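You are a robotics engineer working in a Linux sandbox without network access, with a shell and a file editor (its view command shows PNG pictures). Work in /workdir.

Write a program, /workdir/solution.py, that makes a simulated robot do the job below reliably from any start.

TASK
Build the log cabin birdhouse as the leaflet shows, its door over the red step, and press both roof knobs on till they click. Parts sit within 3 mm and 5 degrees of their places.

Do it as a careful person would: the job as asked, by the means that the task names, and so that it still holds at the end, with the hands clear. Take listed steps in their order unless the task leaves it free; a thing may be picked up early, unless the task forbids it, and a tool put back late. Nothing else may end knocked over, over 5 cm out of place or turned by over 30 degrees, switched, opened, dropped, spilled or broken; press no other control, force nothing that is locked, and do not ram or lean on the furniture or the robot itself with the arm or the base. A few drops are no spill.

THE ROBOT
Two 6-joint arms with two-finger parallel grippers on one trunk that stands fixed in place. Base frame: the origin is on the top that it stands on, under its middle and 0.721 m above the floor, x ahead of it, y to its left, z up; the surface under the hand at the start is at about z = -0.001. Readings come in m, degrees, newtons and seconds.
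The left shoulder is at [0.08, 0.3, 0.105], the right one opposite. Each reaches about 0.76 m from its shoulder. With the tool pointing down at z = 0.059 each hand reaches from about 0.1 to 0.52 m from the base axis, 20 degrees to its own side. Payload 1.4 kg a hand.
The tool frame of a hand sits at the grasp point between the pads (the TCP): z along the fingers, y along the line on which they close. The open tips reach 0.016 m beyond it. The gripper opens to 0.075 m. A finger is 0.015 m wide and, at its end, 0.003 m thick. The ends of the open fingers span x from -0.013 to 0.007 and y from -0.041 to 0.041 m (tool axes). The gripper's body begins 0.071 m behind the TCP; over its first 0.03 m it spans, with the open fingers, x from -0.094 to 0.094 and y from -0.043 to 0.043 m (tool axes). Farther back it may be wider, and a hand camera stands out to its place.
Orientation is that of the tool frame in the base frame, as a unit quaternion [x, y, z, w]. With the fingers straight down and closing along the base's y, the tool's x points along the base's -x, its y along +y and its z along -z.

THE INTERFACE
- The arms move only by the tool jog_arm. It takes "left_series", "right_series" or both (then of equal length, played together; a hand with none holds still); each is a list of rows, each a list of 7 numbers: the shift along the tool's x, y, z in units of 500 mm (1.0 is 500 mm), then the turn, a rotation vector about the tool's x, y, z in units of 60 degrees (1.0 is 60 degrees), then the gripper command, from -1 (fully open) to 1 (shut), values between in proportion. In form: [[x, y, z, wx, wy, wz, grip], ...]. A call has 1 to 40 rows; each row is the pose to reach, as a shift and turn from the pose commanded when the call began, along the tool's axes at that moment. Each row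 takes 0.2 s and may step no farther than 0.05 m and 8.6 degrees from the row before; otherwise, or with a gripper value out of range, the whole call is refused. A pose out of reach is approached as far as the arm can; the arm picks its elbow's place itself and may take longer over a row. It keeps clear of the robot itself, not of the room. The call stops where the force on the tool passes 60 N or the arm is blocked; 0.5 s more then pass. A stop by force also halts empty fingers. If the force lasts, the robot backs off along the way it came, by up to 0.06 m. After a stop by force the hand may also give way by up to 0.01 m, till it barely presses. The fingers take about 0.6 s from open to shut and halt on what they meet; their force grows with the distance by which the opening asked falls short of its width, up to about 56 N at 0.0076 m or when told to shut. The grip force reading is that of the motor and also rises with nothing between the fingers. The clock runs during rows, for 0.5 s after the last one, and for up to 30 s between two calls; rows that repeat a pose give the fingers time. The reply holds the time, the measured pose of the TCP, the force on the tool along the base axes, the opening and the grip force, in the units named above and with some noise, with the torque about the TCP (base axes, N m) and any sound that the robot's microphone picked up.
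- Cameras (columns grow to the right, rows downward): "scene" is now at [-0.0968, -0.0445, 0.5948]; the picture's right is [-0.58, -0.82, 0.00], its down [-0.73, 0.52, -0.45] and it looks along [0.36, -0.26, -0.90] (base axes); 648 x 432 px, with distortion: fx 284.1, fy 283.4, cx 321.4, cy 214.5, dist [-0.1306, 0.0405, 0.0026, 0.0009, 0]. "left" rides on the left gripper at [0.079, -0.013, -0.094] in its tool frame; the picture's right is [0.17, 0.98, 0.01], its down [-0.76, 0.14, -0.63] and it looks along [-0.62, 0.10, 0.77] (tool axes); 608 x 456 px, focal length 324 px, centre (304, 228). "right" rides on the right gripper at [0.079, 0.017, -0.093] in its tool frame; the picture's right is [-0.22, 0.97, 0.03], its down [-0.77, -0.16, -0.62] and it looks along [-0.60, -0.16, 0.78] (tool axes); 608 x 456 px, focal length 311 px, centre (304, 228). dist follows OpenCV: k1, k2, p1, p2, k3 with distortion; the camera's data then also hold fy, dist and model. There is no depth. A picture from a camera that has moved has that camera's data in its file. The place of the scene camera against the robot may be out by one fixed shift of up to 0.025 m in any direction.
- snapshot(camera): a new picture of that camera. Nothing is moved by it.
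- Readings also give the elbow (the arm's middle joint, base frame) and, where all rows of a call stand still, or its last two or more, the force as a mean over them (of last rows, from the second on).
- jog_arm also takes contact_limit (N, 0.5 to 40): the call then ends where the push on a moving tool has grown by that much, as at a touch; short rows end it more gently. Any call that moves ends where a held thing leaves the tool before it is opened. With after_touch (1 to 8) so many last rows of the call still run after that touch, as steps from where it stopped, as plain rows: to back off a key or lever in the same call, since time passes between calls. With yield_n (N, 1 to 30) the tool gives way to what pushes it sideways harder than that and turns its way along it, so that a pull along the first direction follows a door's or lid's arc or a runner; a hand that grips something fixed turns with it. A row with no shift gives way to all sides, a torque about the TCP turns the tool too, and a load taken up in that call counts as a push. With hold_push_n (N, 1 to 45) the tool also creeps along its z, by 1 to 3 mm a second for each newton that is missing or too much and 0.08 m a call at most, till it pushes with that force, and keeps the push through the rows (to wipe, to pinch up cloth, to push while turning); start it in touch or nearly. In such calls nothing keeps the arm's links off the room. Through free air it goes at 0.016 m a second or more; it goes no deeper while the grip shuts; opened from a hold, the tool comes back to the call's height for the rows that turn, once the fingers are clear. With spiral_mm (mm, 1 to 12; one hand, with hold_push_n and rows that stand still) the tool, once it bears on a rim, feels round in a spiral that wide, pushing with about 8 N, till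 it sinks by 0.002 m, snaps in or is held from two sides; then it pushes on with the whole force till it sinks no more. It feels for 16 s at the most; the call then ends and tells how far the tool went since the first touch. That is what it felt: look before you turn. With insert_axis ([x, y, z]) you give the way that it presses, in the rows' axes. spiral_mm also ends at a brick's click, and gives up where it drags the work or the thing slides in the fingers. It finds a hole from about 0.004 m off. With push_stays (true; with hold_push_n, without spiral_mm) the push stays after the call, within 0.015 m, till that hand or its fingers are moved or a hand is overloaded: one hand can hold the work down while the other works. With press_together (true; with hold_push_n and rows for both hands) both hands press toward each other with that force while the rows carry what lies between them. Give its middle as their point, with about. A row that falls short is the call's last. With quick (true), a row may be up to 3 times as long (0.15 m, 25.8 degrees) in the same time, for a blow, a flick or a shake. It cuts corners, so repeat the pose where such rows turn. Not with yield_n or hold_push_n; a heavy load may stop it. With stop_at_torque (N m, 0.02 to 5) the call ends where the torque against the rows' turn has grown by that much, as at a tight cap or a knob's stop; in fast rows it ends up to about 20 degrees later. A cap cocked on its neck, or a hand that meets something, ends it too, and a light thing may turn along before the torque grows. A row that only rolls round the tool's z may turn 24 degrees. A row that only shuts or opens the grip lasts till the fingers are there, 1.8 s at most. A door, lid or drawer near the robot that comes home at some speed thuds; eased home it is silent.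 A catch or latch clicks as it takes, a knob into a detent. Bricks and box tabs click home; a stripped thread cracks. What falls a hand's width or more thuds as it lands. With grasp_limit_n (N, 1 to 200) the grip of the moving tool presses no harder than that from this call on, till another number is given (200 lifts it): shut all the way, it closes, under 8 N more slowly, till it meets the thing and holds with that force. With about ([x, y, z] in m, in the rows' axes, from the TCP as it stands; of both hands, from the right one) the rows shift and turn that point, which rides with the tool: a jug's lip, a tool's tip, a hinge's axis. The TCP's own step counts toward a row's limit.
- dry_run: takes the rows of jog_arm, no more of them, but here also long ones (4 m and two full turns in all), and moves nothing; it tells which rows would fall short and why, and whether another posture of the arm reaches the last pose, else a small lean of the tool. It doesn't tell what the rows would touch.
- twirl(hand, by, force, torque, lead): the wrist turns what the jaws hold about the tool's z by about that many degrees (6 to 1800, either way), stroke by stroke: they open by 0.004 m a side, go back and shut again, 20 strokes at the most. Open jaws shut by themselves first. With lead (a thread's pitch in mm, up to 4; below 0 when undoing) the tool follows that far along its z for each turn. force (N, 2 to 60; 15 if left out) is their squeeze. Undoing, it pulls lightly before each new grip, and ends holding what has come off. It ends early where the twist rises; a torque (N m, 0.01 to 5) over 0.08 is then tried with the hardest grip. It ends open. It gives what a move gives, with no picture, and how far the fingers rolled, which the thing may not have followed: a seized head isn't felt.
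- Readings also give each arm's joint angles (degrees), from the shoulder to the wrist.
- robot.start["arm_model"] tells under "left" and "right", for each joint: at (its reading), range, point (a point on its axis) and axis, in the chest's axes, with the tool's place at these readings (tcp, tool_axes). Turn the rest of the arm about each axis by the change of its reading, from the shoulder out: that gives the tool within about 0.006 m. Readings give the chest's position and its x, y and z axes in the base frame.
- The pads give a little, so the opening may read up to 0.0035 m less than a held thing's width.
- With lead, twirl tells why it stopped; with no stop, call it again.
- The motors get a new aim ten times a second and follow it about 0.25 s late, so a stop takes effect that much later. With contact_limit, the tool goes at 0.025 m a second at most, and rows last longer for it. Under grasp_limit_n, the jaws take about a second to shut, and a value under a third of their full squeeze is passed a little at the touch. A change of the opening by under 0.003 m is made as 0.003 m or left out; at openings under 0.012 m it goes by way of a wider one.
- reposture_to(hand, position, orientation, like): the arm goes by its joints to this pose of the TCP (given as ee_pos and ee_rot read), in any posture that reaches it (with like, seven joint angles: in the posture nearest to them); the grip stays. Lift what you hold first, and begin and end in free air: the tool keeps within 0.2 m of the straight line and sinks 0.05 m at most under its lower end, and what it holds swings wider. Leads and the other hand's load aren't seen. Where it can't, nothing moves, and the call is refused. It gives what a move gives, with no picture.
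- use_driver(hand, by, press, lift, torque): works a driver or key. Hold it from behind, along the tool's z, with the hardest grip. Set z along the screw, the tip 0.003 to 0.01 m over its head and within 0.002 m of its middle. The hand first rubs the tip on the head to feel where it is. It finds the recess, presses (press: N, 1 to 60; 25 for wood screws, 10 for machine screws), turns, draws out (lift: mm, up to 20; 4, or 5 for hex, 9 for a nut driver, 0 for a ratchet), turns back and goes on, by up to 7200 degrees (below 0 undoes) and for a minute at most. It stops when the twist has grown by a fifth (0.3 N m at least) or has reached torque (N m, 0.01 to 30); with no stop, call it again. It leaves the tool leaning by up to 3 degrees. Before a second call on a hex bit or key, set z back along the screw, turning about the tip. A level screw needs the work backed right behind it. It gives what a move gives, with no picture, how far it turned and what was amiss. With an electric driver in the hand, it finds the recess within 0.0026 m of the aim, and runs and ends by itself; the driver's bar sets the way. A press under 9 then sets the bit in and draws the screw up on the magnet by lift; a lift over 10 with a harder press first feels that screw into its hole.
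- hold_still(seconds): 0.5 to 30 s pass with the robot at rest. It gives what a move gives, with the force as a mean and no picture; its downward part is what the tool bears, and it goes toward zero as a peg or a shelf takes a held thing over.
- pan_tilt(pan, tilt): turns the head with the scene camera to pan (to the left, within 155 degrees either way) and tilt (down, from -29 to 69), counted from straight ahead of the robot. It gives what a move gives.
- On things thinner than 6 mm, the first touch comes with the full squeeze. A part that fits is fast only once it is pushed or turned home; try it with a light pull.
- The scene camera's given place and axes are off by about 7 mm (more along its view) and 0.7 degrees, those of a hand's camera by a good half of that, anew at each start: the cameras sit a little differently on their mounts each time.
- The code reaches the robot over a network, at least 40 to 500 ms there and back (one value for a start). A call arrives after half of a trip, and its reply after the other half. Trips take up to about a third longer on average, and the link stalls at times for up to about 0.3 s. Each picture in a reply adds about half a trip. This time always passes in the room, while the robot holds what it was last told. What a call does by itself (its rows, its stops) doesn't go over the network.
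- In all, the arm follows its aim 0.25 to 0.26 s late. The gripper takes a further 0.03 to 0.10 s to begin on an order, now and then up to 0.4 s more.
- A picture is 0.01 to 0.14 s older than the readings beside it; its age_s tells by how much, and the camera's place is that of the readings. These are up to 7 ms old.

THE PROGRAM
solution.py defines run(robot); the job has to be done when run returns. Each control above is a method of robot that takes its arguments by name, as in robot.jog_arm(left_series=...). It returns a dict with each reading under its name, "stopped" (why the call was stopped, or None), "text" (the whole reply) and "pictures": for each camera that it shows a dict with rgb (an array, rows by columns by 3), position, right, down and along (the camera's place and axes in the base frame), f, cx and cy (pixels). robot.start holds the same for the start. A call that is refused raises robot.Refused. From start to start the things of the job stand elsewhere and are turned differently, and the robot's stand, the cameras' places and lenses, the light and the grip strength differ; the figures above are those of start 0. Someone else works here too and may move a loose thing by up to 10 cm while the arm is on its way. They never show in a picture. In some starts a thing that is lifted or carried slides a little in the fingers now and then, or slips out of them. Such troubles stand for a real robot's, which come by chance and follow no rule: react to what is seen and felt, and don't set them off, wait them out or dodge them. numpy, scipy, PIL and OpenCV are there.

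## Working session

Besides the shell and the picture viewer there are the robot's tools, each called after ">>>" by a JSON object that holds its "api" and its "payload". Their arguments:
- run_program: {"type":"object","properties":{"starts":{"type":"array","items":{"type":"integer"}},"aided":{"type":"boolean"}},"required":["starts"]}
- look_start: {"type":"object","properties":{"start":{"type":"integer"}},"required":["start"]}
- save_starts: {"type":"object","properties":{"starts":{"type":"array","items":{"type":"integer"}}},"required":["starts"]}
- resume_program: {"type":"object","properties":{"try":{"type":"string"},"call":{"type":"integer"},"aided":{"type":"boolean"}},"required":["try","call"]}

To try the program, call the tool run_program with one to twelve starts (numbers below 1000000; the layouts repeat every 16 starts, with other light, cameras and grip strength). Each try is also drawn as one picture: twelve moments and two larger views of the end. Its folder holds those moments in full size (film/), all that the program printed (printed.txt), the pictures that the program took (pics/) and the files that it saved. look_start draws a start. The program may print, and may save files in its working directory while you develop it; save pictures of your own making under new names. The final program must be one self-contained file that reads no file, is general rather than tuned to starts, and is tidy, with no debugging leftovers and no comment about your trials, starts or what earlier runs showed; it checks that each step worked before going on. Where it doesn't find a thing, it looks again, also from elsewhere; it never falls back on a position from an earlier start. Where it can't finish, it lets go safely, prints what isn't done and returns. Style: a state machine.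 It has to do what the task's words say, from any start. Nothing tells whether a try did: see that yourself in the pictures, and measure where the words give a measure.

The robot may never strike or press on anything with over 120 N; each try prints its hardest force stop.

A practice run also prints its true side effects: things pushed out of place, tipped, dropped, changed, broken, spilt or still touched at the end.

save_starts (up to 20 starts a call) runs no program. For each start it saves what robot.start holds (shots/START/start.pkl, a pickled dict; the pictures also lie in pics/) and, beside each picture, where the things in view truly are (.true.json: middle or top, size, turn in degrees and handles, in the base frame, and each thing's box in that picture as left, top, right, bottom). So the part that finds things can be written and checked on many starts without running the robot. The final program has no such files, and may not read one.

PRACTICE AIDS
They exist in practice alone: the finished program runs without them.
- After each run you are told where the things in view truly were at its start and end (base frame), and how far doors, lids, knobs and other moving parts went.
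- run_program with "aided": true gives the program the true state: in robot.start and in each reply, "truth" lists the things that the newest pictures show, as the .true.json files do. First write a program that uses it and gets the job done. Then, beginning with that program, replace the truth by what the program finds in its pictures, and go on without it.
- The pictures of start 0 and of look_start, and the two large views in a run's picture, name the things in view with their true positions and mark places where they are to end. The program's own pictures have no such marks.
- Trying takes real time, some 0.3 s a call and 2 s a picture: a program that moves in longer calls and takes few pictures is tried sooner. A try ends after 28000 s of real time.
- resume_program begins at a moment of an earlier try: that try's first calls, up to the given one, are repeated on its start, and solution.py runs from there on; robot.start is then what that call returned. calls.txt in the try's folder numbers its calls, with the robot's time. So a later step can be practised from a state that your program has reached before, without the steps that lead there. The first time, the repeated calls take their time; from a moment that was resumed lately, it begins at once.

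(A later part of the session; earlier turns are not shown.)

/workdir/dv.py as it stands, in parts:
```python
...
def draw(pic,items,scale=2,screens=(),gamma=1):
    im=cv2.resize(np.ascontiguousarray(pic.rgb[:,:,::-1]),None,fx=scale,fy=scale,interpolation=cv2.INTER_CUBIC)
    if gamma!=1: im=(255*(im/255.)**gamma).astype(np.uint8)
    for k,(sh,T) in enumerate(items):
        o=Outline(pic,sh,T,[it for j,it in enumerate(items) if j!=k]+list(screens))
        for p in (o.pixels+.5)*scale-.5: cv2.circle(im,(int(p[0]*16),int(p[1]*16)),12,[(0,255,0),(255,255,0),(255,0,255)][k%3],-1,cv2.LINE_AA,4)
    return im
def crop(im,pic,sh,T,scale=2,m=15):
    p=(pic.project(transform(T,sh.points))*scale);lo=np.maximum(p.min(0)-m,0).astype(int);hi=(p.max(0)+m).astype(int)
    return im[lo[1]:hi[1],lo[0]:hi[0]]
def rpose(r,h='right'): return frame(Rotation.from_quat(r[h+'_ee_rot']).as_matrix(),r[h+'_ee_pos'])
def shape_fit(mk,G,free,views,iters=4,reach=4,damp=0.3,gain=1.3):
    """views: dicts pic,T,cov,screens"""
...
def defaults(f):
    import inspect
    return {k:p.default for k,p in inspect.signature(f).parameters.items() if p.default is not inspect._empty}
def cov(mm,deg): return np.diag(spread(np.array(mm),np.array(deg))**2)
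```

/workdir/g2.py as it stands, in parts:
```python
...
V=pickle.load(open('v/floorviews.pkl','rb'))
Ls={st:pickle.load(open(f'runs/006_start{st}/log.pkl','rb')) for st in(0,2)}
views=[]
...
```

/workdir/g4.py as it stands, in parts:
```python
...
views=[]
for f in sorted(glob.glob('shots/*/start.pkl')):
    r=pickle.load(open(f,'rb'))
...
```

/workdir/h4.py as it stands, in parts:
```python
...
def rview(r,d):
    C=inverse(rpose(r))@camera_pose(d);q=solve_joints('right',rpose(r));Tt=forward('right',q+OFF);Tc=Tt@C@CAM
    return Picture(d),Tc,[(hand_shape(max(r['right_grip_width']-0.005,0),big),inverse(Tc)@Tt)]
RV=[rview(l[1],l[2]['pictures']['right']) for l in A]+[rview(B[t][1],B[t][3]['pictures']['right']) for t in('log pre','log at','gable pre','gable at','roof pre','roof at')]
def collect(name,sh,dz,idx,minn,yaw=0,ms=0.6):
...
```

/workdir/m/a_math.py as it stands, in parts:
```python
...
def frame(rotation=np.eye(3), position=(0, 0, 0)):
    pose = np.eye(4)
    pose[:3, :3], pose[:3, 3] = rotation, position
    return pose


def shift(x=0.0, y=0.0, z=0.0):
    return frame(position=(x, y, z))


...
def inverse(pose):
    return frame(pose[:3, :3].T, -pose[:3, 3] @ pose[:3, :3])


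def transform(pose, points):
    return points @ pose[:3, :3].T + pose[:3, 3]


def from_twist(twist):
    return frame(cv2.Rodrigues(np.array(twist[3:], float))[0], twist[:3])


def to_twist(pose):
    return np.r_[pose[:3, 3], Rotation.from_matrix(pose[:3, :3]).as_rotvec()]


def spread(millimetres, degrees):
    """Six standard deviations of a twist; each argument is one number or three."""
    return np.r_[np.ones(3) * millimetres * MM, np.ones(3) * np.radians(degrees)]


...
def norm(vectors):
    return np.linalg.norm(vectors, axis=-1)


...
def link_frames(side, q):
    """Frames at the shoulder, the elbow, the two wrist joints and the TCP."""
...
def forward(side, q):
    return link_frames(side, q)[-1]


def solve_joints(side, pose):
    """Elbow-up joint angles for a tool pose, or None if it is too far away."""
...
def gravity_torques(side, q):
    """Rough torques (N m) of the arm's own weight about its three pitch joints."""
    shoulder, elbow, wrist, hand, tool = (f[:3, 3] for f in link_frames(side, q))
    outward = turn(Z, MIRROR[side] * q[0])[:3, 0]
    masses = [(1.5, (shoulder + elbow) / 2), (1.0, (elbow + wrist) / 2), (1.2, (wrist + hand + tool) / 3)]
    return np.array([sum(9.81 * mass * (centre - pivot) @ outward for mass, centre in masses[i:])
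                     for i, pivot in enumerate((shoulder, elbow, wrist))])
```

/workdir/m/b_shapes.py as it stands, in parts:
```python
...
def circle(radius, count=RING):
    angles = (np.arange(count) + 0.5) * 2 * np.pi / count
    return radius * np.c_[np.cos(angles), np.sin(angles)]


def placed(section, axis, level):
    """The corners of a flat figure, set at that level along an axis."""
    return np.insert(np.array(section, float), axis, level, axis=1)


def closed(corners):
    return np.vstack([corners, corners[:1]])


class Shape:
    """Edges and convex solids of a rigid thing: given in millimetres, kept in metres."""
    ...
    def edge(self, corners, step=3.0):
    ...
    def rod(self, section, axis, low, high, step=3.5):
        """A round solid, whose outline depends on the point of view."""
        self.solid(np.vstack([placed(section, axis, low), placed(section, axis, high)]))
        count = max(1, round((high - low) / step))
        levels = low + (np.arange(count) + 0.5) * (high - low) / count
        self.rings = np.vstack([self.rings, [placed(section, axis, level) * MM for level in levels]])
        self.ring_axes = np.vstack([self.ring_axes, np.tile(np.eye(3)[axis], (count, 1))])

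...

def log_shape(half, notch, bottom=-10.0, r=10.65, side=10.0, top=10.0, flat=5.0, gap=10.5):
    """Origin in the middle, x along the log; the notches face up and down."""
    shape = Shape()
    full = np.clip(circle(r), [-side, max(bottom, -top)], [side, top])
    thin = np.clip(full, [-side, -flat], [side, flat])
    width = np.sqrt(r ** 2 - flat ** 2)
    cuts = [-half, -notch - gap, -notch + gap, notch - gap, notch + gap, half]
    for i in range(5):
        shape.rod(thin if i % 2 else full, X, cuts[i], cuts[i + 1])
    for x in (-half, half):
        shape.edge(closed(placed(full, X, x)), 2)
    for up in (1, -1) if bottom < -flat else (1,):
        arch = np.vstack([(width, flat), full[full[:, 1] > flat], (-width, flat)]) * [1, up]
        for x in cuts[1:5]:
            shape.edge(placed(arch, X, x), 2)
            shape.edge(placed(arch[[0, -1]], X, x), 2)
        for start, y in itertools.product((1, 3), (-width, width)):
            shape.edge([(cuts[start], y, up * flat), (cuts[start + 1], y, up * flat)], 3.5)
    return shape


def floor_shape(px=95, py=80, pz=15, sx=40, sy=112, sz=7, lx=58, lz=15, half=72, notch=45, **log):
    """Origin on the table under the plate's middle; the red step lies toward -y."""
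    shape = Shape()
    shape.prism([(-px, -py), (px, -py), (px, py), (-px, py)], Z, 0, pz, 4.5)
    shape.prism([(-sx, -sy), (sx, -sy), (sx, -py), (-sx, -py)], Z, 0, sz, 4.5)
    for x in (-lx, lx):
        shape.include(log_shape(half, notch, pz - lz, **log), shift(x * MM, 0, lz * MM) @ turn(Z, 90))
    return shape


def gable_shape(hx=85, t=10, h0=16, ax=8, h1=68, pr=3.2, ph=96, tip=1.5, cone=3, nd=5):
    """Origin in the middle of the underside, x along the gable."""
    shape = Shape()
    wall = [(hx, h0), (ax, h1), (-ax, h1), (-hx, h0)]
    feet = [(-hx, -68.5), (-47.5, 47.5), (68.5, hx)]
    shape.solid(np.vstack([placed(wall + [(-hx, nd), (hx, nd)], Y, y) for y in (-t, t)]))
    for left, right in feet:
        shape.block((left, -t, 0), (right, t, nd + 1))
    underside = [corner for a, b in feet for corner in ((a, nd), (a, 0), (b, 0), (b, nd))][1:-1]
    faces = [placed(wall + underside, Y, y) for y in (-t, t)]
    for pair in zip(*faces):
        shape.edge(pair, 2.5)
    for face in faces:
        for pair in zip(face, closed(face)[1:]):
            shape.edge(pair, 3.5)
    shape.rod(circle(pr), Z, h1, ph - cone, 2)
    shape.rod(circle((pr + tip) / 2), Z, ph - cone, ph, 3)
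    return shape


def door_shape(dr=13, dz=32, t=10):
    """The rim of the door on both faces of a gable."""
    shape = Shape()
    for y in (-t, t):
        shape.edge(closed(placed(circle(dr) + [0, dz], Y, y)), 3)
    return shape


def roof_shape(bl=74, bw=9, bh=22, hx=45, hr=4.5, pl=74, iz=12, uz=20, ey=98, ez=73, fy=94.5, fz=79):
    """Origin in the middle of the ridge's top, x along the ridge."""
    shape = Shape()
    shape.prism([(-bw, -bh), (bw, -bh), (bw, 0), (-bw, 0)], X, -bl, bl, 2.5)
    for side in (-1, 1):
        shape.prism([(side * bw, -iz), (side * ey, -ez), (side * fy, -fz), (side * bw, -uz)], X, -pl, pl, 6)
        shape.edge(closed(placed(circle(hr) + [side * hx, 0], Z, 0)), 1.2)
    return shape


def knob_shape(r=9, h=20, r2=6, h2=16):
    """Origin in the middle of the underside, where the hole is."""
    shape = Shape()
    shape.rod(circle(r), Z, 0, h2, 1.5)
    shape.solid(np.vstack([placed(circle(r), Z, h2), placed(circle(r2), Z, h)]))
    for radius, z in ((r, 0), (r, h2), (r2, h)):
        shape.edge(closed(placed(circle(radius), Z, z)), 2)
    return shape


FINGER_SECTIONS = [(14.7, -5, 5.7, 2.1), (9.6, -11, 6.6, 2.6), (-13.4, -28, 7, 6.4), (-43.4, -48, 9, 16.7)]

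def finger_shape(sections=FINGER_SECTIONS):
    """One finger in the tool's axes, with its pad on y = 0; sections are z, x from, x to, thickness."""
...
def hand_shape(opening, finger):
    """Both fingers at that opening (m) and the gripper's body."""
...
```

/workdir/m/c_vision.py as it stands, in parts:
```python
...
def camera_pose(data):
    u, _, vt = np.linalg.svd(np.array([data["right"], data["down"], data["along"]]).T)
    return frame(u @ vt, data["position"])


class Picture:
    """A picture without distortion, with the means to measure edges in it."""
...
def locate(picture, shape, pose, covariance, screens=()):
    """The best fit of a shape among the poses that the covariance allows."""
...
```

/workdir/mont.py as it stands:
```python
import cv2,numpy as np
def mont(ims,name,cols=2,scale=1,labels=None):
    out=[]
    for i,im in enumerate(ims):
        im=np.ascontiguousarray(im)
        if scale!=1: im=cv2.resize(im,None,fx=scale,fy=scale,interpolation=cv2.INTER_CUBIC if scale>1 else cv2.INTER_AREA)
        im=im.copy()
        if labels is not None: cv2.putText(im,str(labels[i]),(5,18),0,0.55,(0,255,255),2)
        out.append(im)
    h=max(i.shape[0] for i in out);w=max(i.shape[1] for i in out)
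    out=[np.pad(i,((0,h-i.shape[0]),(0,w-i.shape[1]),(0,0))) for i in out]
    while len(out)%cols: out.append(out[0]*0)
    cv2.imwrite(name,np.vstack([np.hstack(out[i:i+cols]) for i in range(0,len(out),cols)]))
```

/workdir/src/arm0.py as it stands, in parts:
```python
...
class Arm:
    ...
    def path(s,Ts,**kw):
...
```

View /workdir/v/a.png

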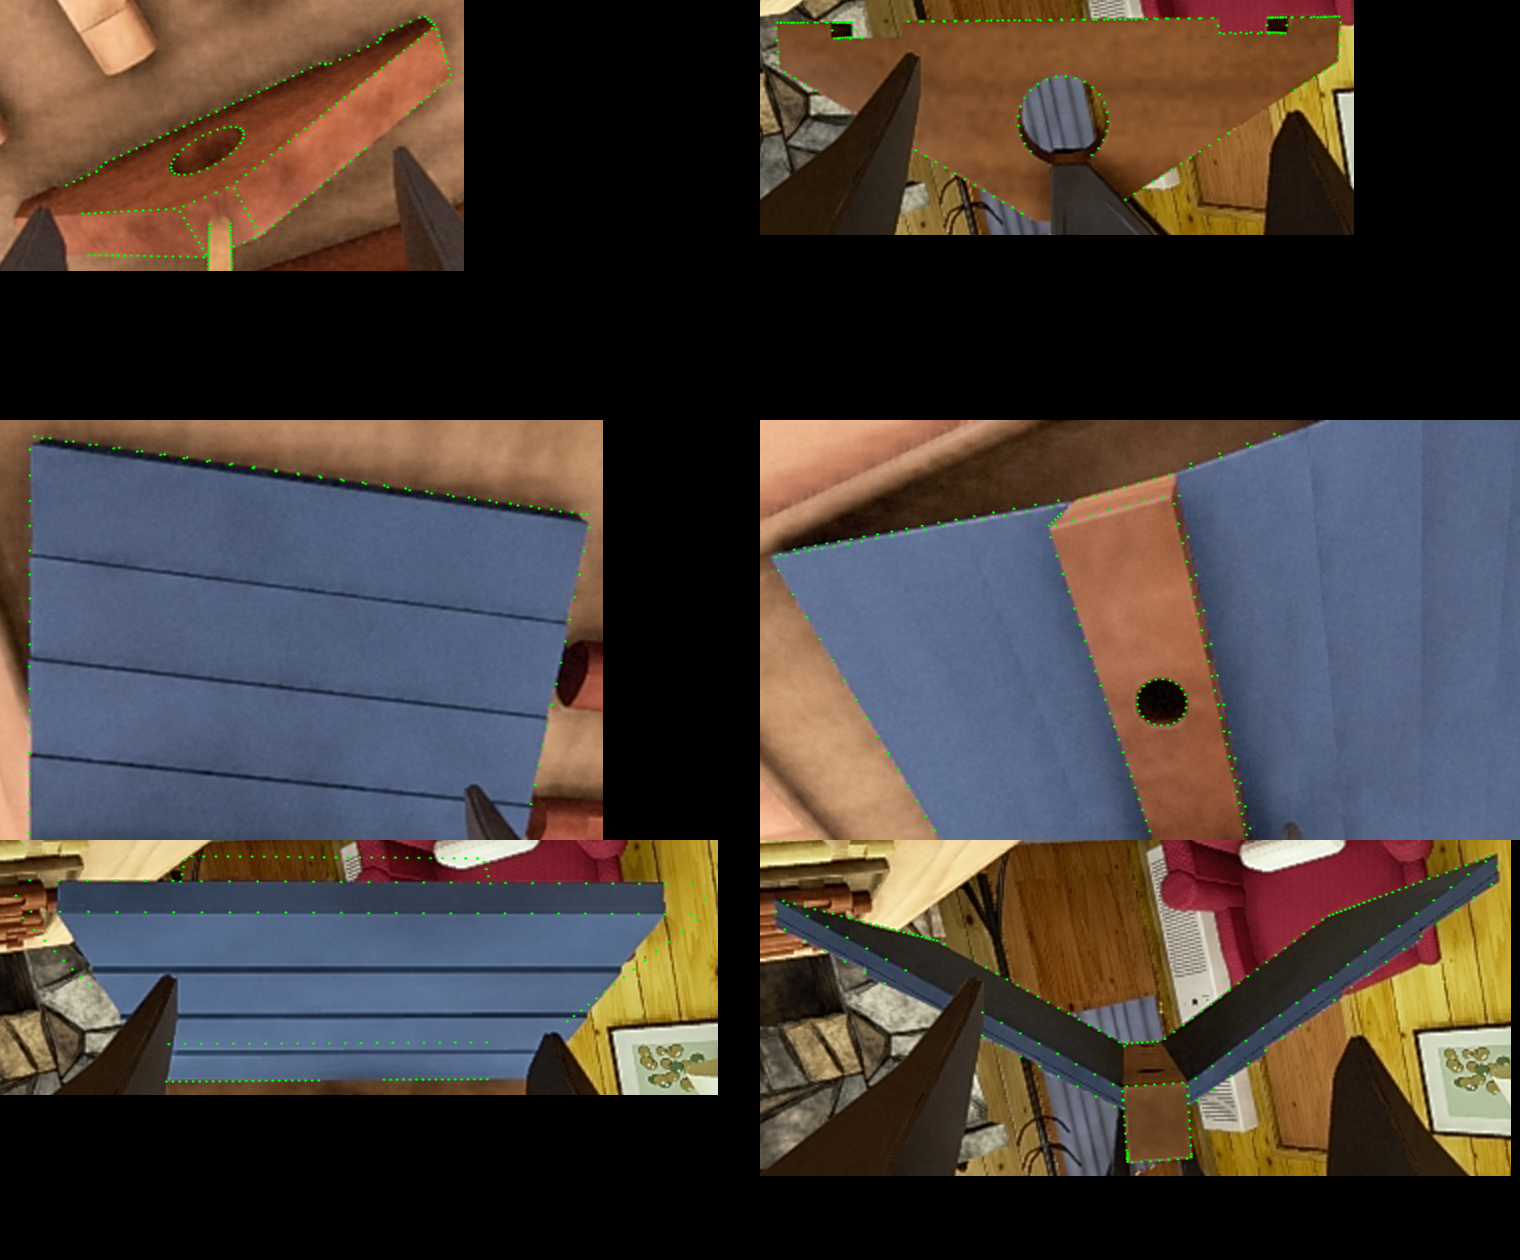

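```bash
cd /workdir && cat > h5.py <<'E'
__name__='x';exec(open('h4.py').read())
Gk=defaults(knob_shape);vk=[]
for i in(7,8):
    pic,Tc,scr=RV[i];f=locate(pic,knob_shape(),inverse(Tc)@shift(.265,.091,.008),cov([5,5,1],[.2,.2,.1]),scr);print(f.score,f.count,(Tc@f.pose)[:3,3]*1000)
    vk.append(dict(pic=pic,T=f.pose,T0=f.pose,cov=cov([3,3,1],[.3,.3,.1]),screens=scr))
shape_fit(knob_shape,Gk,['r','r2','h2'],vk,6)
ims=[crop(draw(v['pic'],[(knob_shape(**Gk),v['T'])],6,v['screens']),v['pic'],knob_shape(),v['T'],6,50) for v in vk]
ims+=[crop(draw(v['pic'],[],6),v['pic'],knob_shape(),v['T'],6,50) for v in vk]
mont(ims,'v/a.png',4)
# fingers
def hand(w=75,**G):
    s=Shape();f=finger_shape([(G['z%d'%i],G['a%d'%i],G['b%d'%i],G['t%d'%i]) for i in range(4)])
    return hand_shape(w*MM+G['dw']*MM,f)
G={'dw':0}
for i,(z,a,b,t) in enumerate(FINGER_SECTIONS):G.update({'z%d'%i:z,'a%d'%i:a,'b%d'%i:b,'t%d'%i:t})
views=[];sh=hand(**G)
for f in sorted(glob.glob('shots/*/start.pkl')):
    r=pickle.load(open(f,'rb'))
    for h in('right','left'):
        pic=Picture(r['pictures'][h]);T=inverse(camera_pose(r['pictures'][h]))@rpose(r,h)
        ft=locate(pic,sh,T,cov(3.5,.1));pic.maps={};views.append(dict(pic=pic,T=ft.pose,T0=T,cov=cov(4,.3),sc=ft.score))
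def rep():
    d=np.array([to_twist(inverse(v['T0'])@v['T'])*U for v in views]);print('mean',d.mean(0),'sd',d.std(0),np.percentile([v['fit'].score if 'fit' in v else v['sc'] for v in views],[0,10,50]))
rep()
shape_fit(hand,G,['z0']+[k+str(i) for k in'abt' for i in range(4) if k+str(i)!='b2'],views,5);rep()
for st in(0,2):
  for l in pickle.load(open(f'runs/006_start{st}/log.pkl','rb')):
    if l[0].startswith('grip') and l[2]:
        d=l[2]['pictures']['right'];pic=Picture(d);T=inverse(camera_pose(d))@rpose(l[1]);w=l[1]['right_grip_width']*1000
        ft=locate(pic,hand(w,**G),T,cov(3.5,.1));print(st,w,round(ft.score,2),to_twist(inverse(T)@ft.pose)*U)
mont([draw(v['pic'],[(hand(**G),v['T'])],1.5,(),0.6)[230:] for v in (views[0],views[7])],'v/b.png',1)
E
python h5.py
```

```text
0.7040753720521707 84 [269.33  89.53   8.  ]
0.0 0 [265.  91.   8.]
0.824 {'r': 9.35, 'r2': 4.05, 'h2': 12.82} sd [0.11 0.2  0.69]
mean [ 0.46 -0.26  0.32  0.01 -0.01  0.  ] sd [3.48 2.71 3.11 0.13 0.03 0.05] [0.7  0.75 0.8 ]
0.825 {'z0': 15.97, 'a0': -5.16, 'a1': -12.03, 'a2': -28.44, 'a3': -47.79, 'b0': 5.13, 'b1': 7.12, 'b3': 10.34, 't0': 2.65, 't1': 2.41, 't2': 6.55, 't3': 15.69} sd [0.11 0.16 0.11 0.09 0.11 0.05 0.04 0.04 0.05 0.03 0.03 0.04]
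mean [ 0.4  -0.27 -0.31  0.03  0.    0.01] sd [3.51 2.71 3.14 0.59 0.18 0.17] [0.75 0.8  0.83]
0 56.099999999999994 0.66 [ 0.43 -4.5  -2.5   0.14  0.01 -0.02]
0 38.0 0.74 [ 0.84 -4.62 -3.03  0.06  0.    0.04]
0 26.0 0.73 [ 2.34 -4.09 -5.09  0.02 -0.02  0.09]
0 18.9 0.72 [ 3.59 -3.77 -6.46  0.   -0.01  0.04]
0 0.0 0.72 [-1.34 -4.88  0.03 -0.04 -0.01  0.  ]
0 75.0 0.73 [-0.04 -4.77 -1.48  0.2  -0.01 -0.07]
2 56.0 0.78 [ 5.13  1.88  1.62  0.15 -0.05  0.06]
2 38.1 0.71 [ 5.58  1.95  1.57  0.09 -0.05  0.01]
2 25.9 0.63 [ 6.32  1.91  1.1   0.06 -0.03 -0.01]
2 18.9 0.69 [ 6.6   1.86  0.83 -0.02 -0.02  0.01]
2 0.0 0.67 [ 2.69  1.45  5.18 -0.06 -0.03 -0.01]
2 74.89999999999999 0.83 [ 4.56  1.69  2.23  0.08 -0.01  0.03]
```

View /workdir/v/a.png

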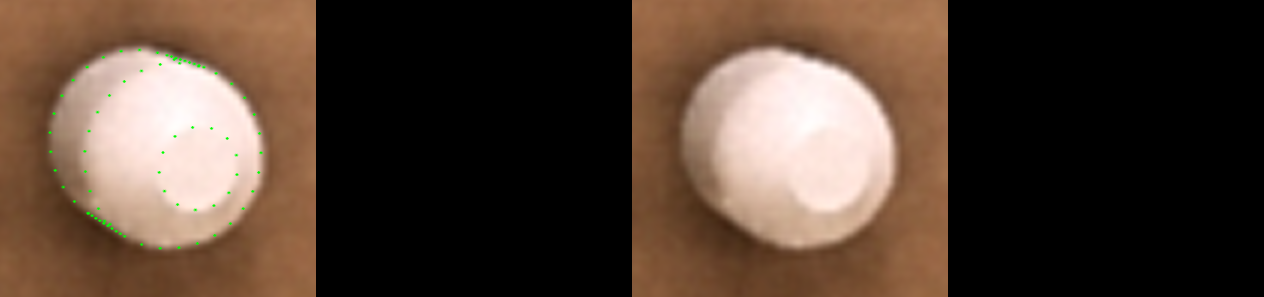

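View /workdir/v/b.png

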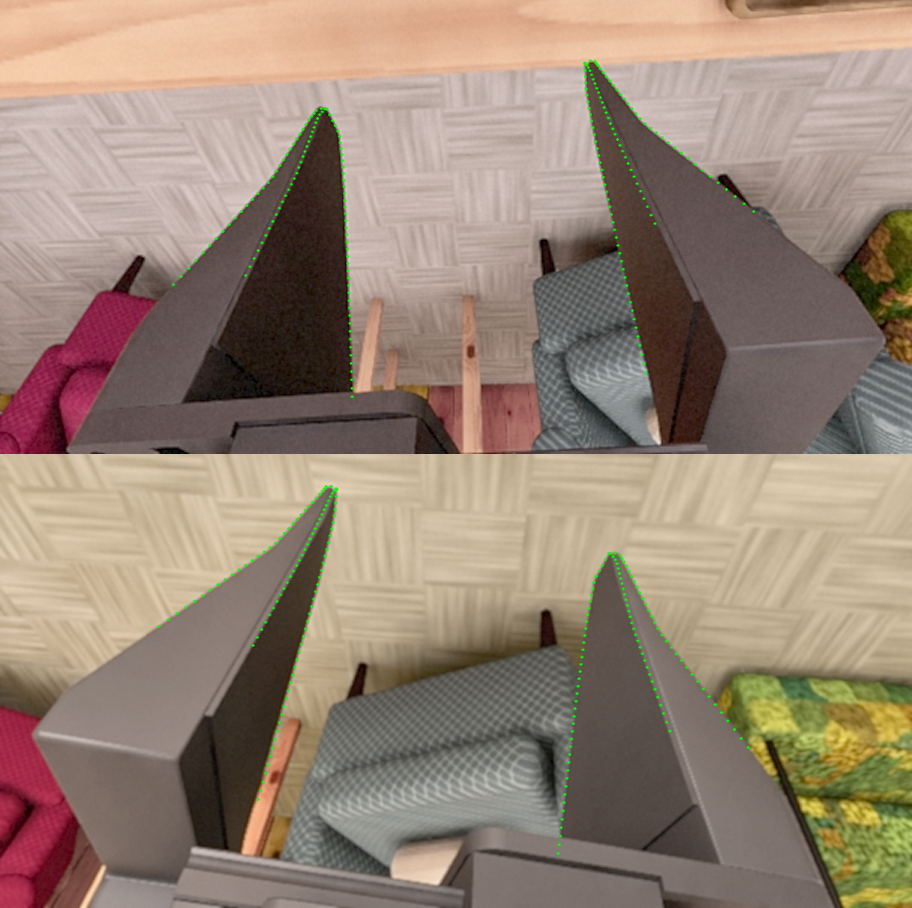

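```bash
cd /workdir
python - <<'E'
import json,numpy as np
for s in range(16):
    th=json.load(open(f'/workdir/shots/{s}/pics/000_scene.true.json'))['things']
    o=[(t['name'][:9],t['centre'][:2],t['yaw']) for t in th if not any(k in t['name'] for k in('log','gable'))]
    print(s,' '.join(f"{n}{c}{y:.0f}" for n,c,y in o))
E
ls runs/008_start0; python - <<'E'
import pickle,sys
sys.path.insert(0,'/workdir')
from mont import *
ims=[pickle.load(open(f'/workdir/shots/{s}/start.pkl','rb'))['pictures']['scene']['rgb'][:,:,::-1] for s in(0,4,8,11)]
mont(ims,'/workdir/v/a.png',2)
E
```

```text
0 birdhouse[0.267, -0.264]87 birdhouse[0.036, -0.574]-99
1 birdhouse[0.19, -0.484]130 birdhouse[-0.2, -0.599]157
2 birdhouse[0.359, -0.253]97 birdhouse[0.058, -0.623]172
3 birdhouse[0.334, -0.283]83 birdhouse[0.173, -0.678]81
4 birdhouse[0.25, -0.458]-29 birdhouse[-0.115, -0.617]-19
5 birdhouse[0.357, -0.211]89 birdhouse[0.256, -0.611]99
6 birdhouse[0.272, -0.216]105 birdhouse[0.151, -0.547]12
7 birdhouse[0.268, -0.261]174 birdhouse[0.064, -0.559]159
8 birdhouse[0.259, -0.23]97 birdhouse[0.099, -0.592]158
9 birdhouse[0.282, -0.273]-91 birdhouse[0.072, -0.59]-19
10 birdhouse[0.257, -0.248]-13 birdhouse[0.075, -0.571]28
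11 birdhouse[0.376, -0.276]93 birdhouse[0.187, -0.612]176
12 birdhouse[0.322, -0.202]171 birdhouse[0.121, -0.52]34
13 birdhouse[0.398, -0.323]-12 birdhouse[0.054, -0.628]-25
14 birdhouse[0.329, -0.191]115 birdhouse[0.324, -0.51]-67
15 birdhouse[0.272, -0.334]74 birdhouse[0.0, -0.535]150
calls.txt
film
film.png
log.pkl
pics
printed.txt
solution.py
```

View /workdir/v/a.png

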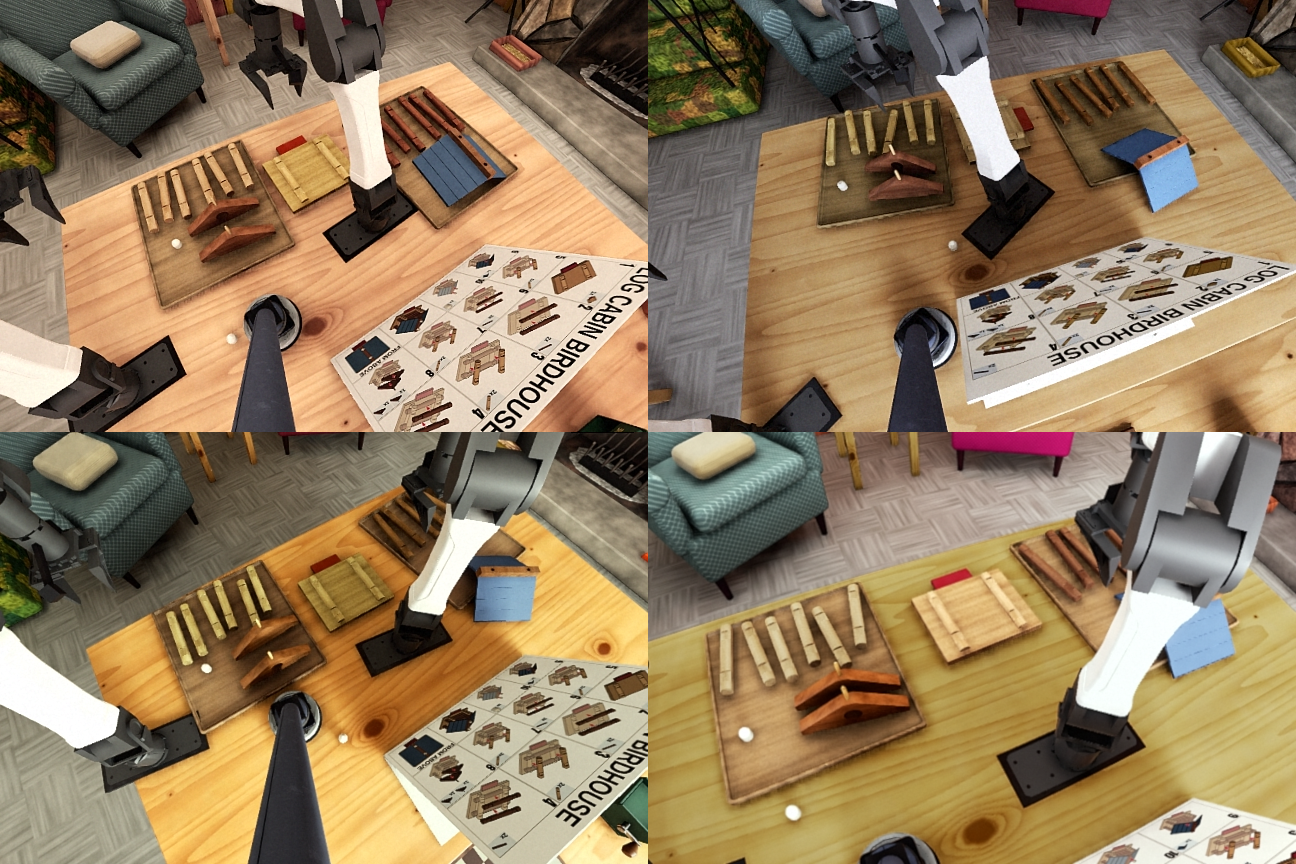

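```bash
cd /workdir && python - <<'E'
import re
s=open('m/b_shapes.py').read()
s=s.replace("r=10.65, side=10.0, top=10.0, flat=5.0, gap=10.5","r=10.7, side=9.85, top=9.7, flat=4.9, gap=10.5")
s=s.replace("def floor_shape(px=95, py=80, pz=15, sx=40, sy=112, sz=7, lx=58, lz=15, half=72, notch=45, **log):","def floor_shape(px=94.6, py=79.6, pz=15.2, sx=39.6, sy=111.5, sz=10.8, lx=58, lz=15.5, half=71.8, notch=45, z0=2.8, **log):")
s=s.replace("(-px, py)], Z, 0, pz, 4.5)","(-px, py)], Z, z0, pz, 4.5)").replace("(-sx, -py)], Z, 0, sz, 4.5)","(-sx, -py)], Z, z0, sz, 4.5)")
s=s.replace("hx=85, t=10, h0=16, ax=8, h1=68, pr=3.2, ph=96, tip=1.5, cone=3, nd=5","hx=84.9, t=9.9, h0=13.7, ax=9, h1=63, pr=3.1, ph=96, tip=1.8, cone=3, nd=4.9")
s=s.replace("dr=13, dz=32, t=10","dr=14, dz=31, t=9.9")
s=s.replace("bl=74, bw=9, bh=22, hx=45, hr=4.5, pl=74, iz=12, uz=20, ey=98, ez=73, fy=94.5, fz=79","bl=74, bw=9.1, bh=22, hx=45, hr=4.15, pl=74.5, iz=14.9, uz=21.2, ey=99, ez=72.6, fy=97.4, fz=79")
s=s.replace("r=9, h=20, r2=6, h2=16","r=9.1, h=20, r2=4.1, h2=13")
s=s.replace("[(14.7, -5, 5.7, 2.1), (9.6, -11, 6.6, 2.6), (-13.4, -28, 7, 6.4), (-43.4, -48, 9, 16.7)]","[(15.8, -5.2, 5.1, 2.5), (9.6, -12, 7.1, 2.5), (-13.4, -28.4, 7, 6.5), (-43.4, -47.8, 10.3, 15.7)]")
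s+='''

def peg_shape():
    """The end of a gable's peg that stands out of the ridge; origin on the ridge."""
    shape = Shape()
    shape.rod(circle(3.1), Z, 0, 8, 0.8)
    shape.rod(circle(2.5), Z, 8, 11, 1.5)
    shape.edge(closed(placed(circle(1.8), Z, 11)), 1.5)
    return shape


def camera_shape():
    """A hand camera on its bracket, in the tool's axes."""
    shape = Shape()
    shape.block((60, -38, -118), (96, 38, -76))
    shape.block((-10, -20, -125), (60, 20, -95))
    return shape


FINGER = finger_shape()
WIDE_FINGER = finger_shape([(z + 2 * (z > 10), back - 2, front + 2, thick + 3)
                            for z, back, front, thick in FINGER_SECTIONS])
'''
open('m/b_shapes.py','w').write(s)
E
cat > m/d_map.py <<'E'


# -------------------------------------------------------------------------------------- map

class Belief:
    """A Kalman filter over the errors of all poses, kept in one block for each key."""

    def __init__(self):
        self.mean, self.covariance, self.blocks = np.zeros(0), np.zeros((0, 0)), {}

    def __getitem__(self, key):
        return self.mean[self.blocks[key]]

    def reset(self, key, sigmas):
        if key not in self.blocks:
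            self.blocks[key] = slice(len(self.mean), len(self.mean) + len(sigmas))
            self.mean, self.covariance = (np.pad(a, (0, len(sigmas))) for a in (self.mean, self.covariance))
        self.fade(key, sigmas, 0)

    def fade(self, key, sigmas, keep):
        """Keeps only that share of what is known about a block."""
        block = self.blocks[key]
        self.mean[block] *= keep
        self.covariance[block] *= keep
        self.covariance[:, block] *= keep
        self.loosen(key, sigmas * np.sqrt(1 - keep ** 2))

    def loosen(self, key, sigmas):
        block = self.blocks[key]
        self.covariance[block, block] += np.diag(sigmas ** 2)

    def linearise(self, body, viewer):
        """The body's pose in the viewer's frame, the errors it depends on, and its Jacobian."""
        def relative():
            return inverse(viewer.pose()) @ body.pose()

        keys = set(body.keys()) ^ set(viewer.keys())
        index = np.sort(np.r_[tuple(self.blocks[key] for key in keys)])
        pose, columns = relative(), []
        for i in index:
            self.mean[i] += 1e-6
            change = inverse(pose) @ relative()
            self.mean[i] -= 1e-6
            columns.append([*change[:3, 3], change[2, 1], change[0, 2], change[1, 0]])
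        return pose, index, np.array(columns).T / 1e-6

    def predict(self, body, viewer):
        pose, index, jacobian = self.linearise(body, viewer)
        return pose, jacobian @ self.covariance[np.ix_(index, index)] @ jacobian.T

    def fuse(self, body, viewer, fit, noise):
        start = self.mean.copy()
        for _ in range(2):
            pose, index, jacobian = self.linearise(body, viewer)
            residual = to_twist(inverse(fit.pose) @ pose) + jacobian @ (start - self.mean)[index]
            cross = self.covariance[:, index] @ jacobian.T
            gain = cross @ np.linalg.inv(np.eye(6) + fit.information @ (jacobian @ cross[index] + noise))
            self.mean = start + gain @ (fit.gradient - fit.information @ residual)
        self.covariance -= gain @ fit.information @ cross.T
        self.covariance = (self.covariance + self.covariance.T) / 2


class World:
    """The root of all frames."""

    def pose(self):
        return np.eye(4)

    def keys(self):
        return []


WORLD = World()


class Body:
    """A frame that is fixed to a parent, up to an error that the belief estimates."""

    def __init__(self, belief, parent, nominal, sigmas, kind=None):
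        self.belief, self.kind = belief, kind
        self.attach(parent, nominal, sigmas)

    def attach(self, parent, nominal, sigmas):
        self.parent, self.nominal = parent, nominal
        self.belief.reset(self, sigmas)

    def loosen(self, sigmas):
        self.belief.loosen(self, sigmas)

    def local(self):
        return self.nominal @ from_twist(self.belief[self])

    def pose(self):
        return self.parent.pose() @ self.local()

    def keys(self):
        return [self] + self.parent.keys()

    def position(self):
        return self.pose()[:3, 3]


class View:
    """One picture from a camera, through which bodies are measured."""

    GOOD_SCORE = 0.6
    SLACK = np.diag(spread(0.7, 0.4) ** 2)

    def __init__(self, data, camera, bodies, hand=None):
        self.picture, self.camera, self.bodies, self.hand = Picture(data), camera, bodies, hand
        self.belief = camera.belief

    def screens(self, skip):
        """Shapes and poses of what may stand between the camera and the bodies to be skipped."""
        back = inverse(self.camera.pose())
        near = [body for body in self.bodies if body not in skip
                and norm(body.position() - skip[0].position()) < 0.3]
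        screens = [(body.kind.shape, back @ body.pose()) for body in near]
        return screens + ([(self.hand, inverse(self.camera.local()))] if self.hand else [])

    def measure(self, body, shape=None, screens=None, floor=spread(0.12, 0.12), stretch=0.003):
        """Fits a body and updates the belief; None if the picture doesn't show it there."""
        pose, covariance = self.belief.predict(body, self.camera)
        screens = self.screens([body]) if screens is None else screens
        fit = locate(self.picture, shape or body.kind.shape, pose, 1.5 * covariance + self.SLACK, screens)
        change = to_twist(inverse(pose) @ fit.pose)
        ray = np.r_[inverse(fit.pose)[:3, 3] * stretch, 0, 0, 0]
        noise = np.diag(floor ** 2) + np.outer(ray, ray)
        pull = fit.gradient + fit.information @ change if fit.count else change  #dev
        trace_fit(self, body, shape or body.kind.shape, pose, covariance, fit, screens)  #dev
        if fit.score < self.GOOD_SCORE:
            return None
        scatter = np.linalg.inv(fit.information + np.linalg.inv(self.SLACK))
        if change @ np.linalg.solve(covariance + noise + scatter, change) > 25:
            dbg('   surprise', name_of(body), change * U)  #dev
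            body.loosen(np.abs(change) * [1, 1, body.parent is not WORLD, 1, 1, 1])
        self.belief.fuse(body, self.camera, fit, noise)
        return fit


class Relief:
    """The heights of everything on the table, for planning moves."""

    CELL = 0.002
    CORNER = np.array([-0.6, -1.05])
    CELLS = np.array([700, 1000])

    def __init__(self, clouds):
        points = np.vstack(clouds)
        self.heights = np.zeros(self.CELLS, np.float32)
        np.maximum.at(self.heights, self.cells(points), points[:, 2])
        self.widened = {}

    def cells(self, points):
        cell = np.clip(((points[..., :2] - self.CORNER) / self.CELL).astype(int), 0, self.CELLS - 1)
        return cell[..., 0], cell[..., 1]

    def gap(self, points, margin):
        """The least height of the points over what lies within the margin of them."""
        if margin not in self.widened:
            size = 2 * round(margin / self.CELL) + 1
            self.widened[margin] = cv2.dilate(self.heights, cv2.getStructuringElement(cv2.MORPH_ELLIPSE, (size, size)))
        return (points[..., 2] - self.widened[margin][self.cells(points)]).min()
E
cat > m/e_arm.py <<'E'


# ------------------------------------------------------------------------------------- arms

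class Setback(Exception):
    """A step didn't go as planned."""


def ramp(start, end, step):
    """Evenly spaced values after start up to end, no more than step apart."""
    count = max(1, int(np.ceil(np.max(np.abs(end - start) / step))))
    return [start + (end - start) * (i + 1) / count for i in range(count)]


class Arm:
    """One arm: where its tool truly is, and how to get it elsewhere.

    The true pose differs from the motors' by joint offsets, sag and gearing, which the belief
    estimates, and by a small rest (drift) that is forgotten as the arm moves on.
    """

    MODEL_SIGMAS = np.r_[[2.0] * 6, [0.2] * 3, [0.004] * 6]
    DRIFT_SIGMAS = spread(0.7, 0.25)
    MIDDLE = np.array([0, 25, 90, 65, 90, 0])
    FULL_OPENING = 0.075
    CAMERA_CLOUD = camera_shape().cloud(0.008)

    def __init__(self, robot, side, base):
        self.robot, self.side, self.base, self.belief = robot, side, base, base.belief
        self.model, self.drift = (side, "model"), (side, "drift")
        self.belief.reset(self.model, self.MODEL_SIGMAS)
        self.belief.reset(self.drift, self.DRIFT_SIGMAS)
        self.q, self.held, self.grip = None, None, -1.0
        self.read(robot.start)
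        self.mount = inverse(forward(side, self.q)) @ camera_pose(robot.start["pictures"][side])
        self.camera = Body(self.belief, self, self.mount, spread(3.5, 0.45))
        self.command, self.lead, self.lag = None, np.zeros(6), np.full((2, 6), 0.35)
        self.hands = {}

    # Readings and the model

    def read(self, reply):
        self.reply, self.opening = reply, reply[self.side + "_grip_width"]
        self.force = np.array(reply[self.side + "_force"])
        rotation = Rotation.from_quat(reply[self.side + "_ee_rot"]).as_matrix()
        q = solve_joints(self.side, frame(rotation, reply[self.side + "_ee_pos"]))
        self.update(np.delete(reply[self.side + "_joint angles"], 2) if q is None else q)

    def update(self, q):
        if self.q is not None:
            self.belief.fade(self.drift, self.DRIFT_SIGMAS, np.exp(-(norm(q - self.q) + 0.1) / 60))
        self.q, self.torques = q, gravity_torques(self.side, q)

    def joint_errors(self, q, torques):
        model = self.belief[self.model]
        return model[:6] + np.r_[0, model[6:9] * torques, 0, 0] + model[9:] * (q - self.MIDDLE)

    def pose_at(self, q, torques=None):
        errors = self.joint_errors(q, gravity_torques(self.side, q) if torques is None else torques)
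        return self.base.pose() @ forward(self.side, q + errors) @ from_twist(self.belief[self.drift])

    def pose(self):
        return self.pose_at(self.q, self.torques)

    def keys(self):
        return [self.model, self.drift] + self.base.keys()

    def angles_for(self, pose, margin=1.2):
        """Motor angles that bring the tool to a pose, or None if they pass a limit."""
        q = solve_joints(self.side, inverse(self.base.pose()) @ pose @ inverse(from_twist(self.belief[self.drift])))
        if q is None or q[2] < 24 or q[3] > JOINT_HIGH[3] + 8:
            return None
        rough = q - self.belief[self.model][:6]
        q = q - self.joint_errors(rough, gravity_torques(self.side, rough))
        return q if (q > JOINT_LOW + margin).all() and (q < JOINT_HIGH - margin).all() else None

    def outward(self, position):
        offset = np.r_[position[:2] - SHOULDER[self.side][:2], 0]
        return offset / norm(offset)

    def leaning(self, pose, pivot=None, most=45, axis=None, margin=1.2):
        """The pose with the tool leant outward just enough to be reached, or None."""
        pivot = pose[:3, 3] if pivot is None else pivot
        best = np.cross(self.outward(pivot), [0, 0, 1])
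        axis = best if axis is None else axis * np.sign(axis @ best)
        for degrees in np.r_[np.arange(0, min(most, 12), 0.5), np.arange(min(most, 12), most + 0.1, 1.5)]:
            leant = shift(*pivot) @ from_twist(np.r_[0, 0, 0, axis * np.radians(degrees)]) @ shift(*-pivot) @ pose
            if self.angles_for(leant, margin) is not None:
                return leant
        return None

    # Planning

    def hand(self, opening):
        """Clouds of the finger ends and of the rest of the hand, and the hand's outline for vision."""
        opening = round(opening * 500) / 500
        if opening not in self.hands:
            cloud = hand_shape(opening, FINGER).cloud(0.004)
            bulk = hand_shape(opening, FINGER).cloud(0.008)
            self.hands[opening] = (cloud[cloud[:, 2] > -0.02],
                                   np.vstack([bulk[bulk[:, 2] < -0.02], self.CAMERA_CLOUD]),
                                   hand_shape(max(opening - 0.003, 0), WIDE_FINGER))
        return self.hands[opening]

    def fits(self, pose, relief, opening, margin=0.002, load=None):
        """Whether the hand, and a load (a cloud in the tool's frame), keep clear at that pose."""
        tips, bulk, _ = self.hand(opening)
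        if load is not None:
            tips = np.vstack([tips, load])
        return (relief.gap(transform(pose, tips), margin) > margin - 0.002
                and relief.gap(transform(pose, bulk), margin + 0.004) > margin + 0.002)

    def links_fit(self, q, relief):
        joints = [transform(self.base.pose(), f[:3, 3]) for f in link_frames(self.side, q)[:4]]
        points = np.vstack([np.linspace(a, b, 8) for a, b in zip(joints, joints[1:])])
        return relief.gap(points[norm(points[:, :2] - SHOULDER[self.side][:2]) > 0.13], 0.04) > 0.05

    def climb(self, pose, height):
        """Joint angles on the way straight up to a height, leaning and drawing in as needed."""
        path = []
        for z in ramp(pose[2, 3], height, 0.015) if height > pose[2, 3] else []:
            for _ in range(8):
                leant = self.leaning(shift(z=z - pose[2, 3]) @ pose)
                if leant is not None:
                    break
                pose = shift(*-0.01 * self.outward(pose[:3, 3])) @ pose
            else:
                return None
            path.append(self.angles_for(leant))
        return path

    def route(self, goal, relief):
        """A clear path to a pose: up, across and down, as low as can be; None if there is none."""
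        start, end = self.pose(), self.angles_for(goal)
        load = transform(self.held.local(), self.held.kind.shape.cloud(0.005)) if self.held else None

        def clear(path, margin):
            return all(self.fits(self.pose_at(q), relief, self.opening, margin, load)
                       and self.links_fit(q, relief) for q in path)

        for height in (0, 0.1, 0.13, 0.16, 0.19, 0.22, 0.25, 0.28, 0.32) if end is not None else ():
            up, down = self.climb(start, height), self.climb(goal, height)
            if up is None or down is None:
                break
            down = down[::-1] + [end]
            across = ramp(([self.q] + up)[-1], down[0], np.array([1.5, 1.5, 2, 3, 3, 5]))
            margin = 0.014 if len(across) > 10 or height else 0.008
            if clear(across, margin) and clear(up[1:] + down, 0.002):
                return up + across + down[1:]
        return None

    # Moving

    def call(self, name, **arguments):
        reply = getattr(self.robot, name)(**arguments)
        self.read(reply)
        return reply

    def anchor(self):
        """Makes the commanded pose a known one: the one where the tool is."""
        self.command = forward(self.side, np.clip(self.q, JOINT_LOW + 0.5, JOINT_HIGH - 0.5))
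        self.call("reposture_to", hand=self.side, position=self.command[:3, 3].tolist(),
                  orientation=Rotation.from_matrix(self.command[:3, :3]).as_quat().tolist())
        self.lead = solve_joints(self.side, self.command) - self.q

    def jog(self, poses, **options):
        """Sends commanded poses (in the motors' frame) as rows; returns why it stopped, if it did."""
        for first in range(0, len(poses), 40):
            twists = [to_twist(inverse(self.command) @ pose) for pose in poses[first:first + 40]]
            rows = [[*(twist[:3] / 0.5).tolist(), *(np.degrees(twist[3:]) / 60).tolist(), self.grip] for twist in twists]
            stopped = self.call("jog_arm", **{self.side + "_series": rows}, **options)["stopped"]
            self.command = poses[first:first + 40][-1]
            if stopped:
                dbg('   STOPPED', stopped, self.reply['text'][-300:])  #dev
                self.command, self.lead = forward(self.side, self.q), np.zeros(6)
                return stopped
        return None

    def follow(self, path, pace=0.035, free=True, **options):
        """Follows joint angles, aiming ahead of them by the joints' friction."""
        if self.command is None:
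            self.anchor()
        aims, last, ways = [], self.q, np.zeros(6, int)
        for q in path:
            moving = np.abs(q - last) > 0.04
            ways[moving] = np.sign(q - last)[moving]
            last = np.where(moving, q, last)
            self.lead = np.where(moving, ways * self.lag[(ways > 0).astype(int), range(6)], self.lead)
            aims.append(np.clip(last + self.lead, JOINT_LOW + 0.2, JOINT_HIGH - 0.2))
        stopped = self.jog(self.rows_along(aims, pace), **options)
        if free and not stopped:
            self.lead = aims[-1] - self.q
            if np.abs(self.lead).max() > 3:
                dbg('   SHORT', self.lead, self.reply['text'][-400:])  #dev
                stopped = "the arm fell short"
            for joint in np.flatnonzero(ways):
                way = int(ways[joint] > 0)
                self.lag[way, joint] += 0.7 * (np.clip(self.lead[joint] * ways[joint], -0.8, 1.5) - self.lag[way, joint])
        if free and stopped:
            self.command = None
            raise Setback(stopped)
        return stopped

    def rows_along(self, aims, pace):
        """Commanded poses along joint angles, at most pace (m) apart and easing in and out."""
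        aims = np.array([solve_joints(self.side, self.command), *aims])
        poses = [forward(self.side, q) for q in aims]
        steps = np.array([to_twist(inverse(a) @ b) for a, b in zip(poses, poses[1:])])
        lengths = np.maximum(norm(steps[:, :3]) / pace, np.degrees(norm(steps[:, 3:])) / (190 * pace))
        way = np.r_[0, np.cumsum(lengths + 1e-9)]
        count = int(way[-1]) + (3 if way[-1] > 1 else 1)
        speeds = np.minimum(1, np.minimum(np.arange(count) + 1, count - np.arange(count)) / 2)
        marks = np.cumsum(speeds) / speeds.sum() * way[-1]
        return [forward(self.side, [np.interp(mark, way, joint) for joint in aims.T]) for mark in marks]

    def line(self, goal):
        """Joint angles along the straight way to a pose."""
        start = self.pose()
        twist = to_twist(inverse(start) @ goal)
        path = [self.angles_for(start @ from_twist(step), 0.3) for step in ramp(np.zeros(6), twist, spread(6, 2))]
        if path[-1] is None:
            raise Setback("a pose is out of reach")
        return [q for q in path if q is not None]

    def move(self, goal, pace=0.012, **options):
        return self.follow(self.line(goal), pace, **options)

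    def travel(self, goal, relief):
        path = self.route(goal, relief)
        if path is None:
            raise Setback("there is no clear way")
        self.follow(path, 0.03 if self.held else 0.04)

    def settle(self, goal, tolerance, points=np.zeros((1, 3)), tries=8):
        """Corrects the joints till points of the tool lie within tolerance of their places, seen from above."""
        for attempt in range(tries):
            miss = transform(self.pose(), points) - transform(goal, points)
            dbg('     settle', miss.ravel() * 1000, self.lead, level=2)  #dev
            if (np.abs(miss * [1, 1, 0.3]) < tolerance * (1 + attempt / tries)).all():
                return
            wanted = self.line(goal)[-1]
            off = np.abs(wanted - self.q) > np.degrees(tolerance / np.array([0.6, 0.6, 0.5, 0.5, 0.35, 0.12]))
            self.follow([np.where(off, wanted, self.q)])

    def set_fingers(self, opening, **options):
        if self.command is None:
            self.anchor()
        self.grip = float(1 - 2 * opening / self.FULL_OPENING)
        self.jog([self.command] * 3, **options)

    def look(self, bodies):
        data = self.robot.snapshot(camera=self.side)["pictures"][self.side]
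        q = solve_joints(self.side, camera_pose(data) @ inverse(self.mount))
        if q is not None:
            self.update(q)
        return View(data, self.camera, bodies, self.hand(self.opening)[2])
E
```

```text
(no output)
```

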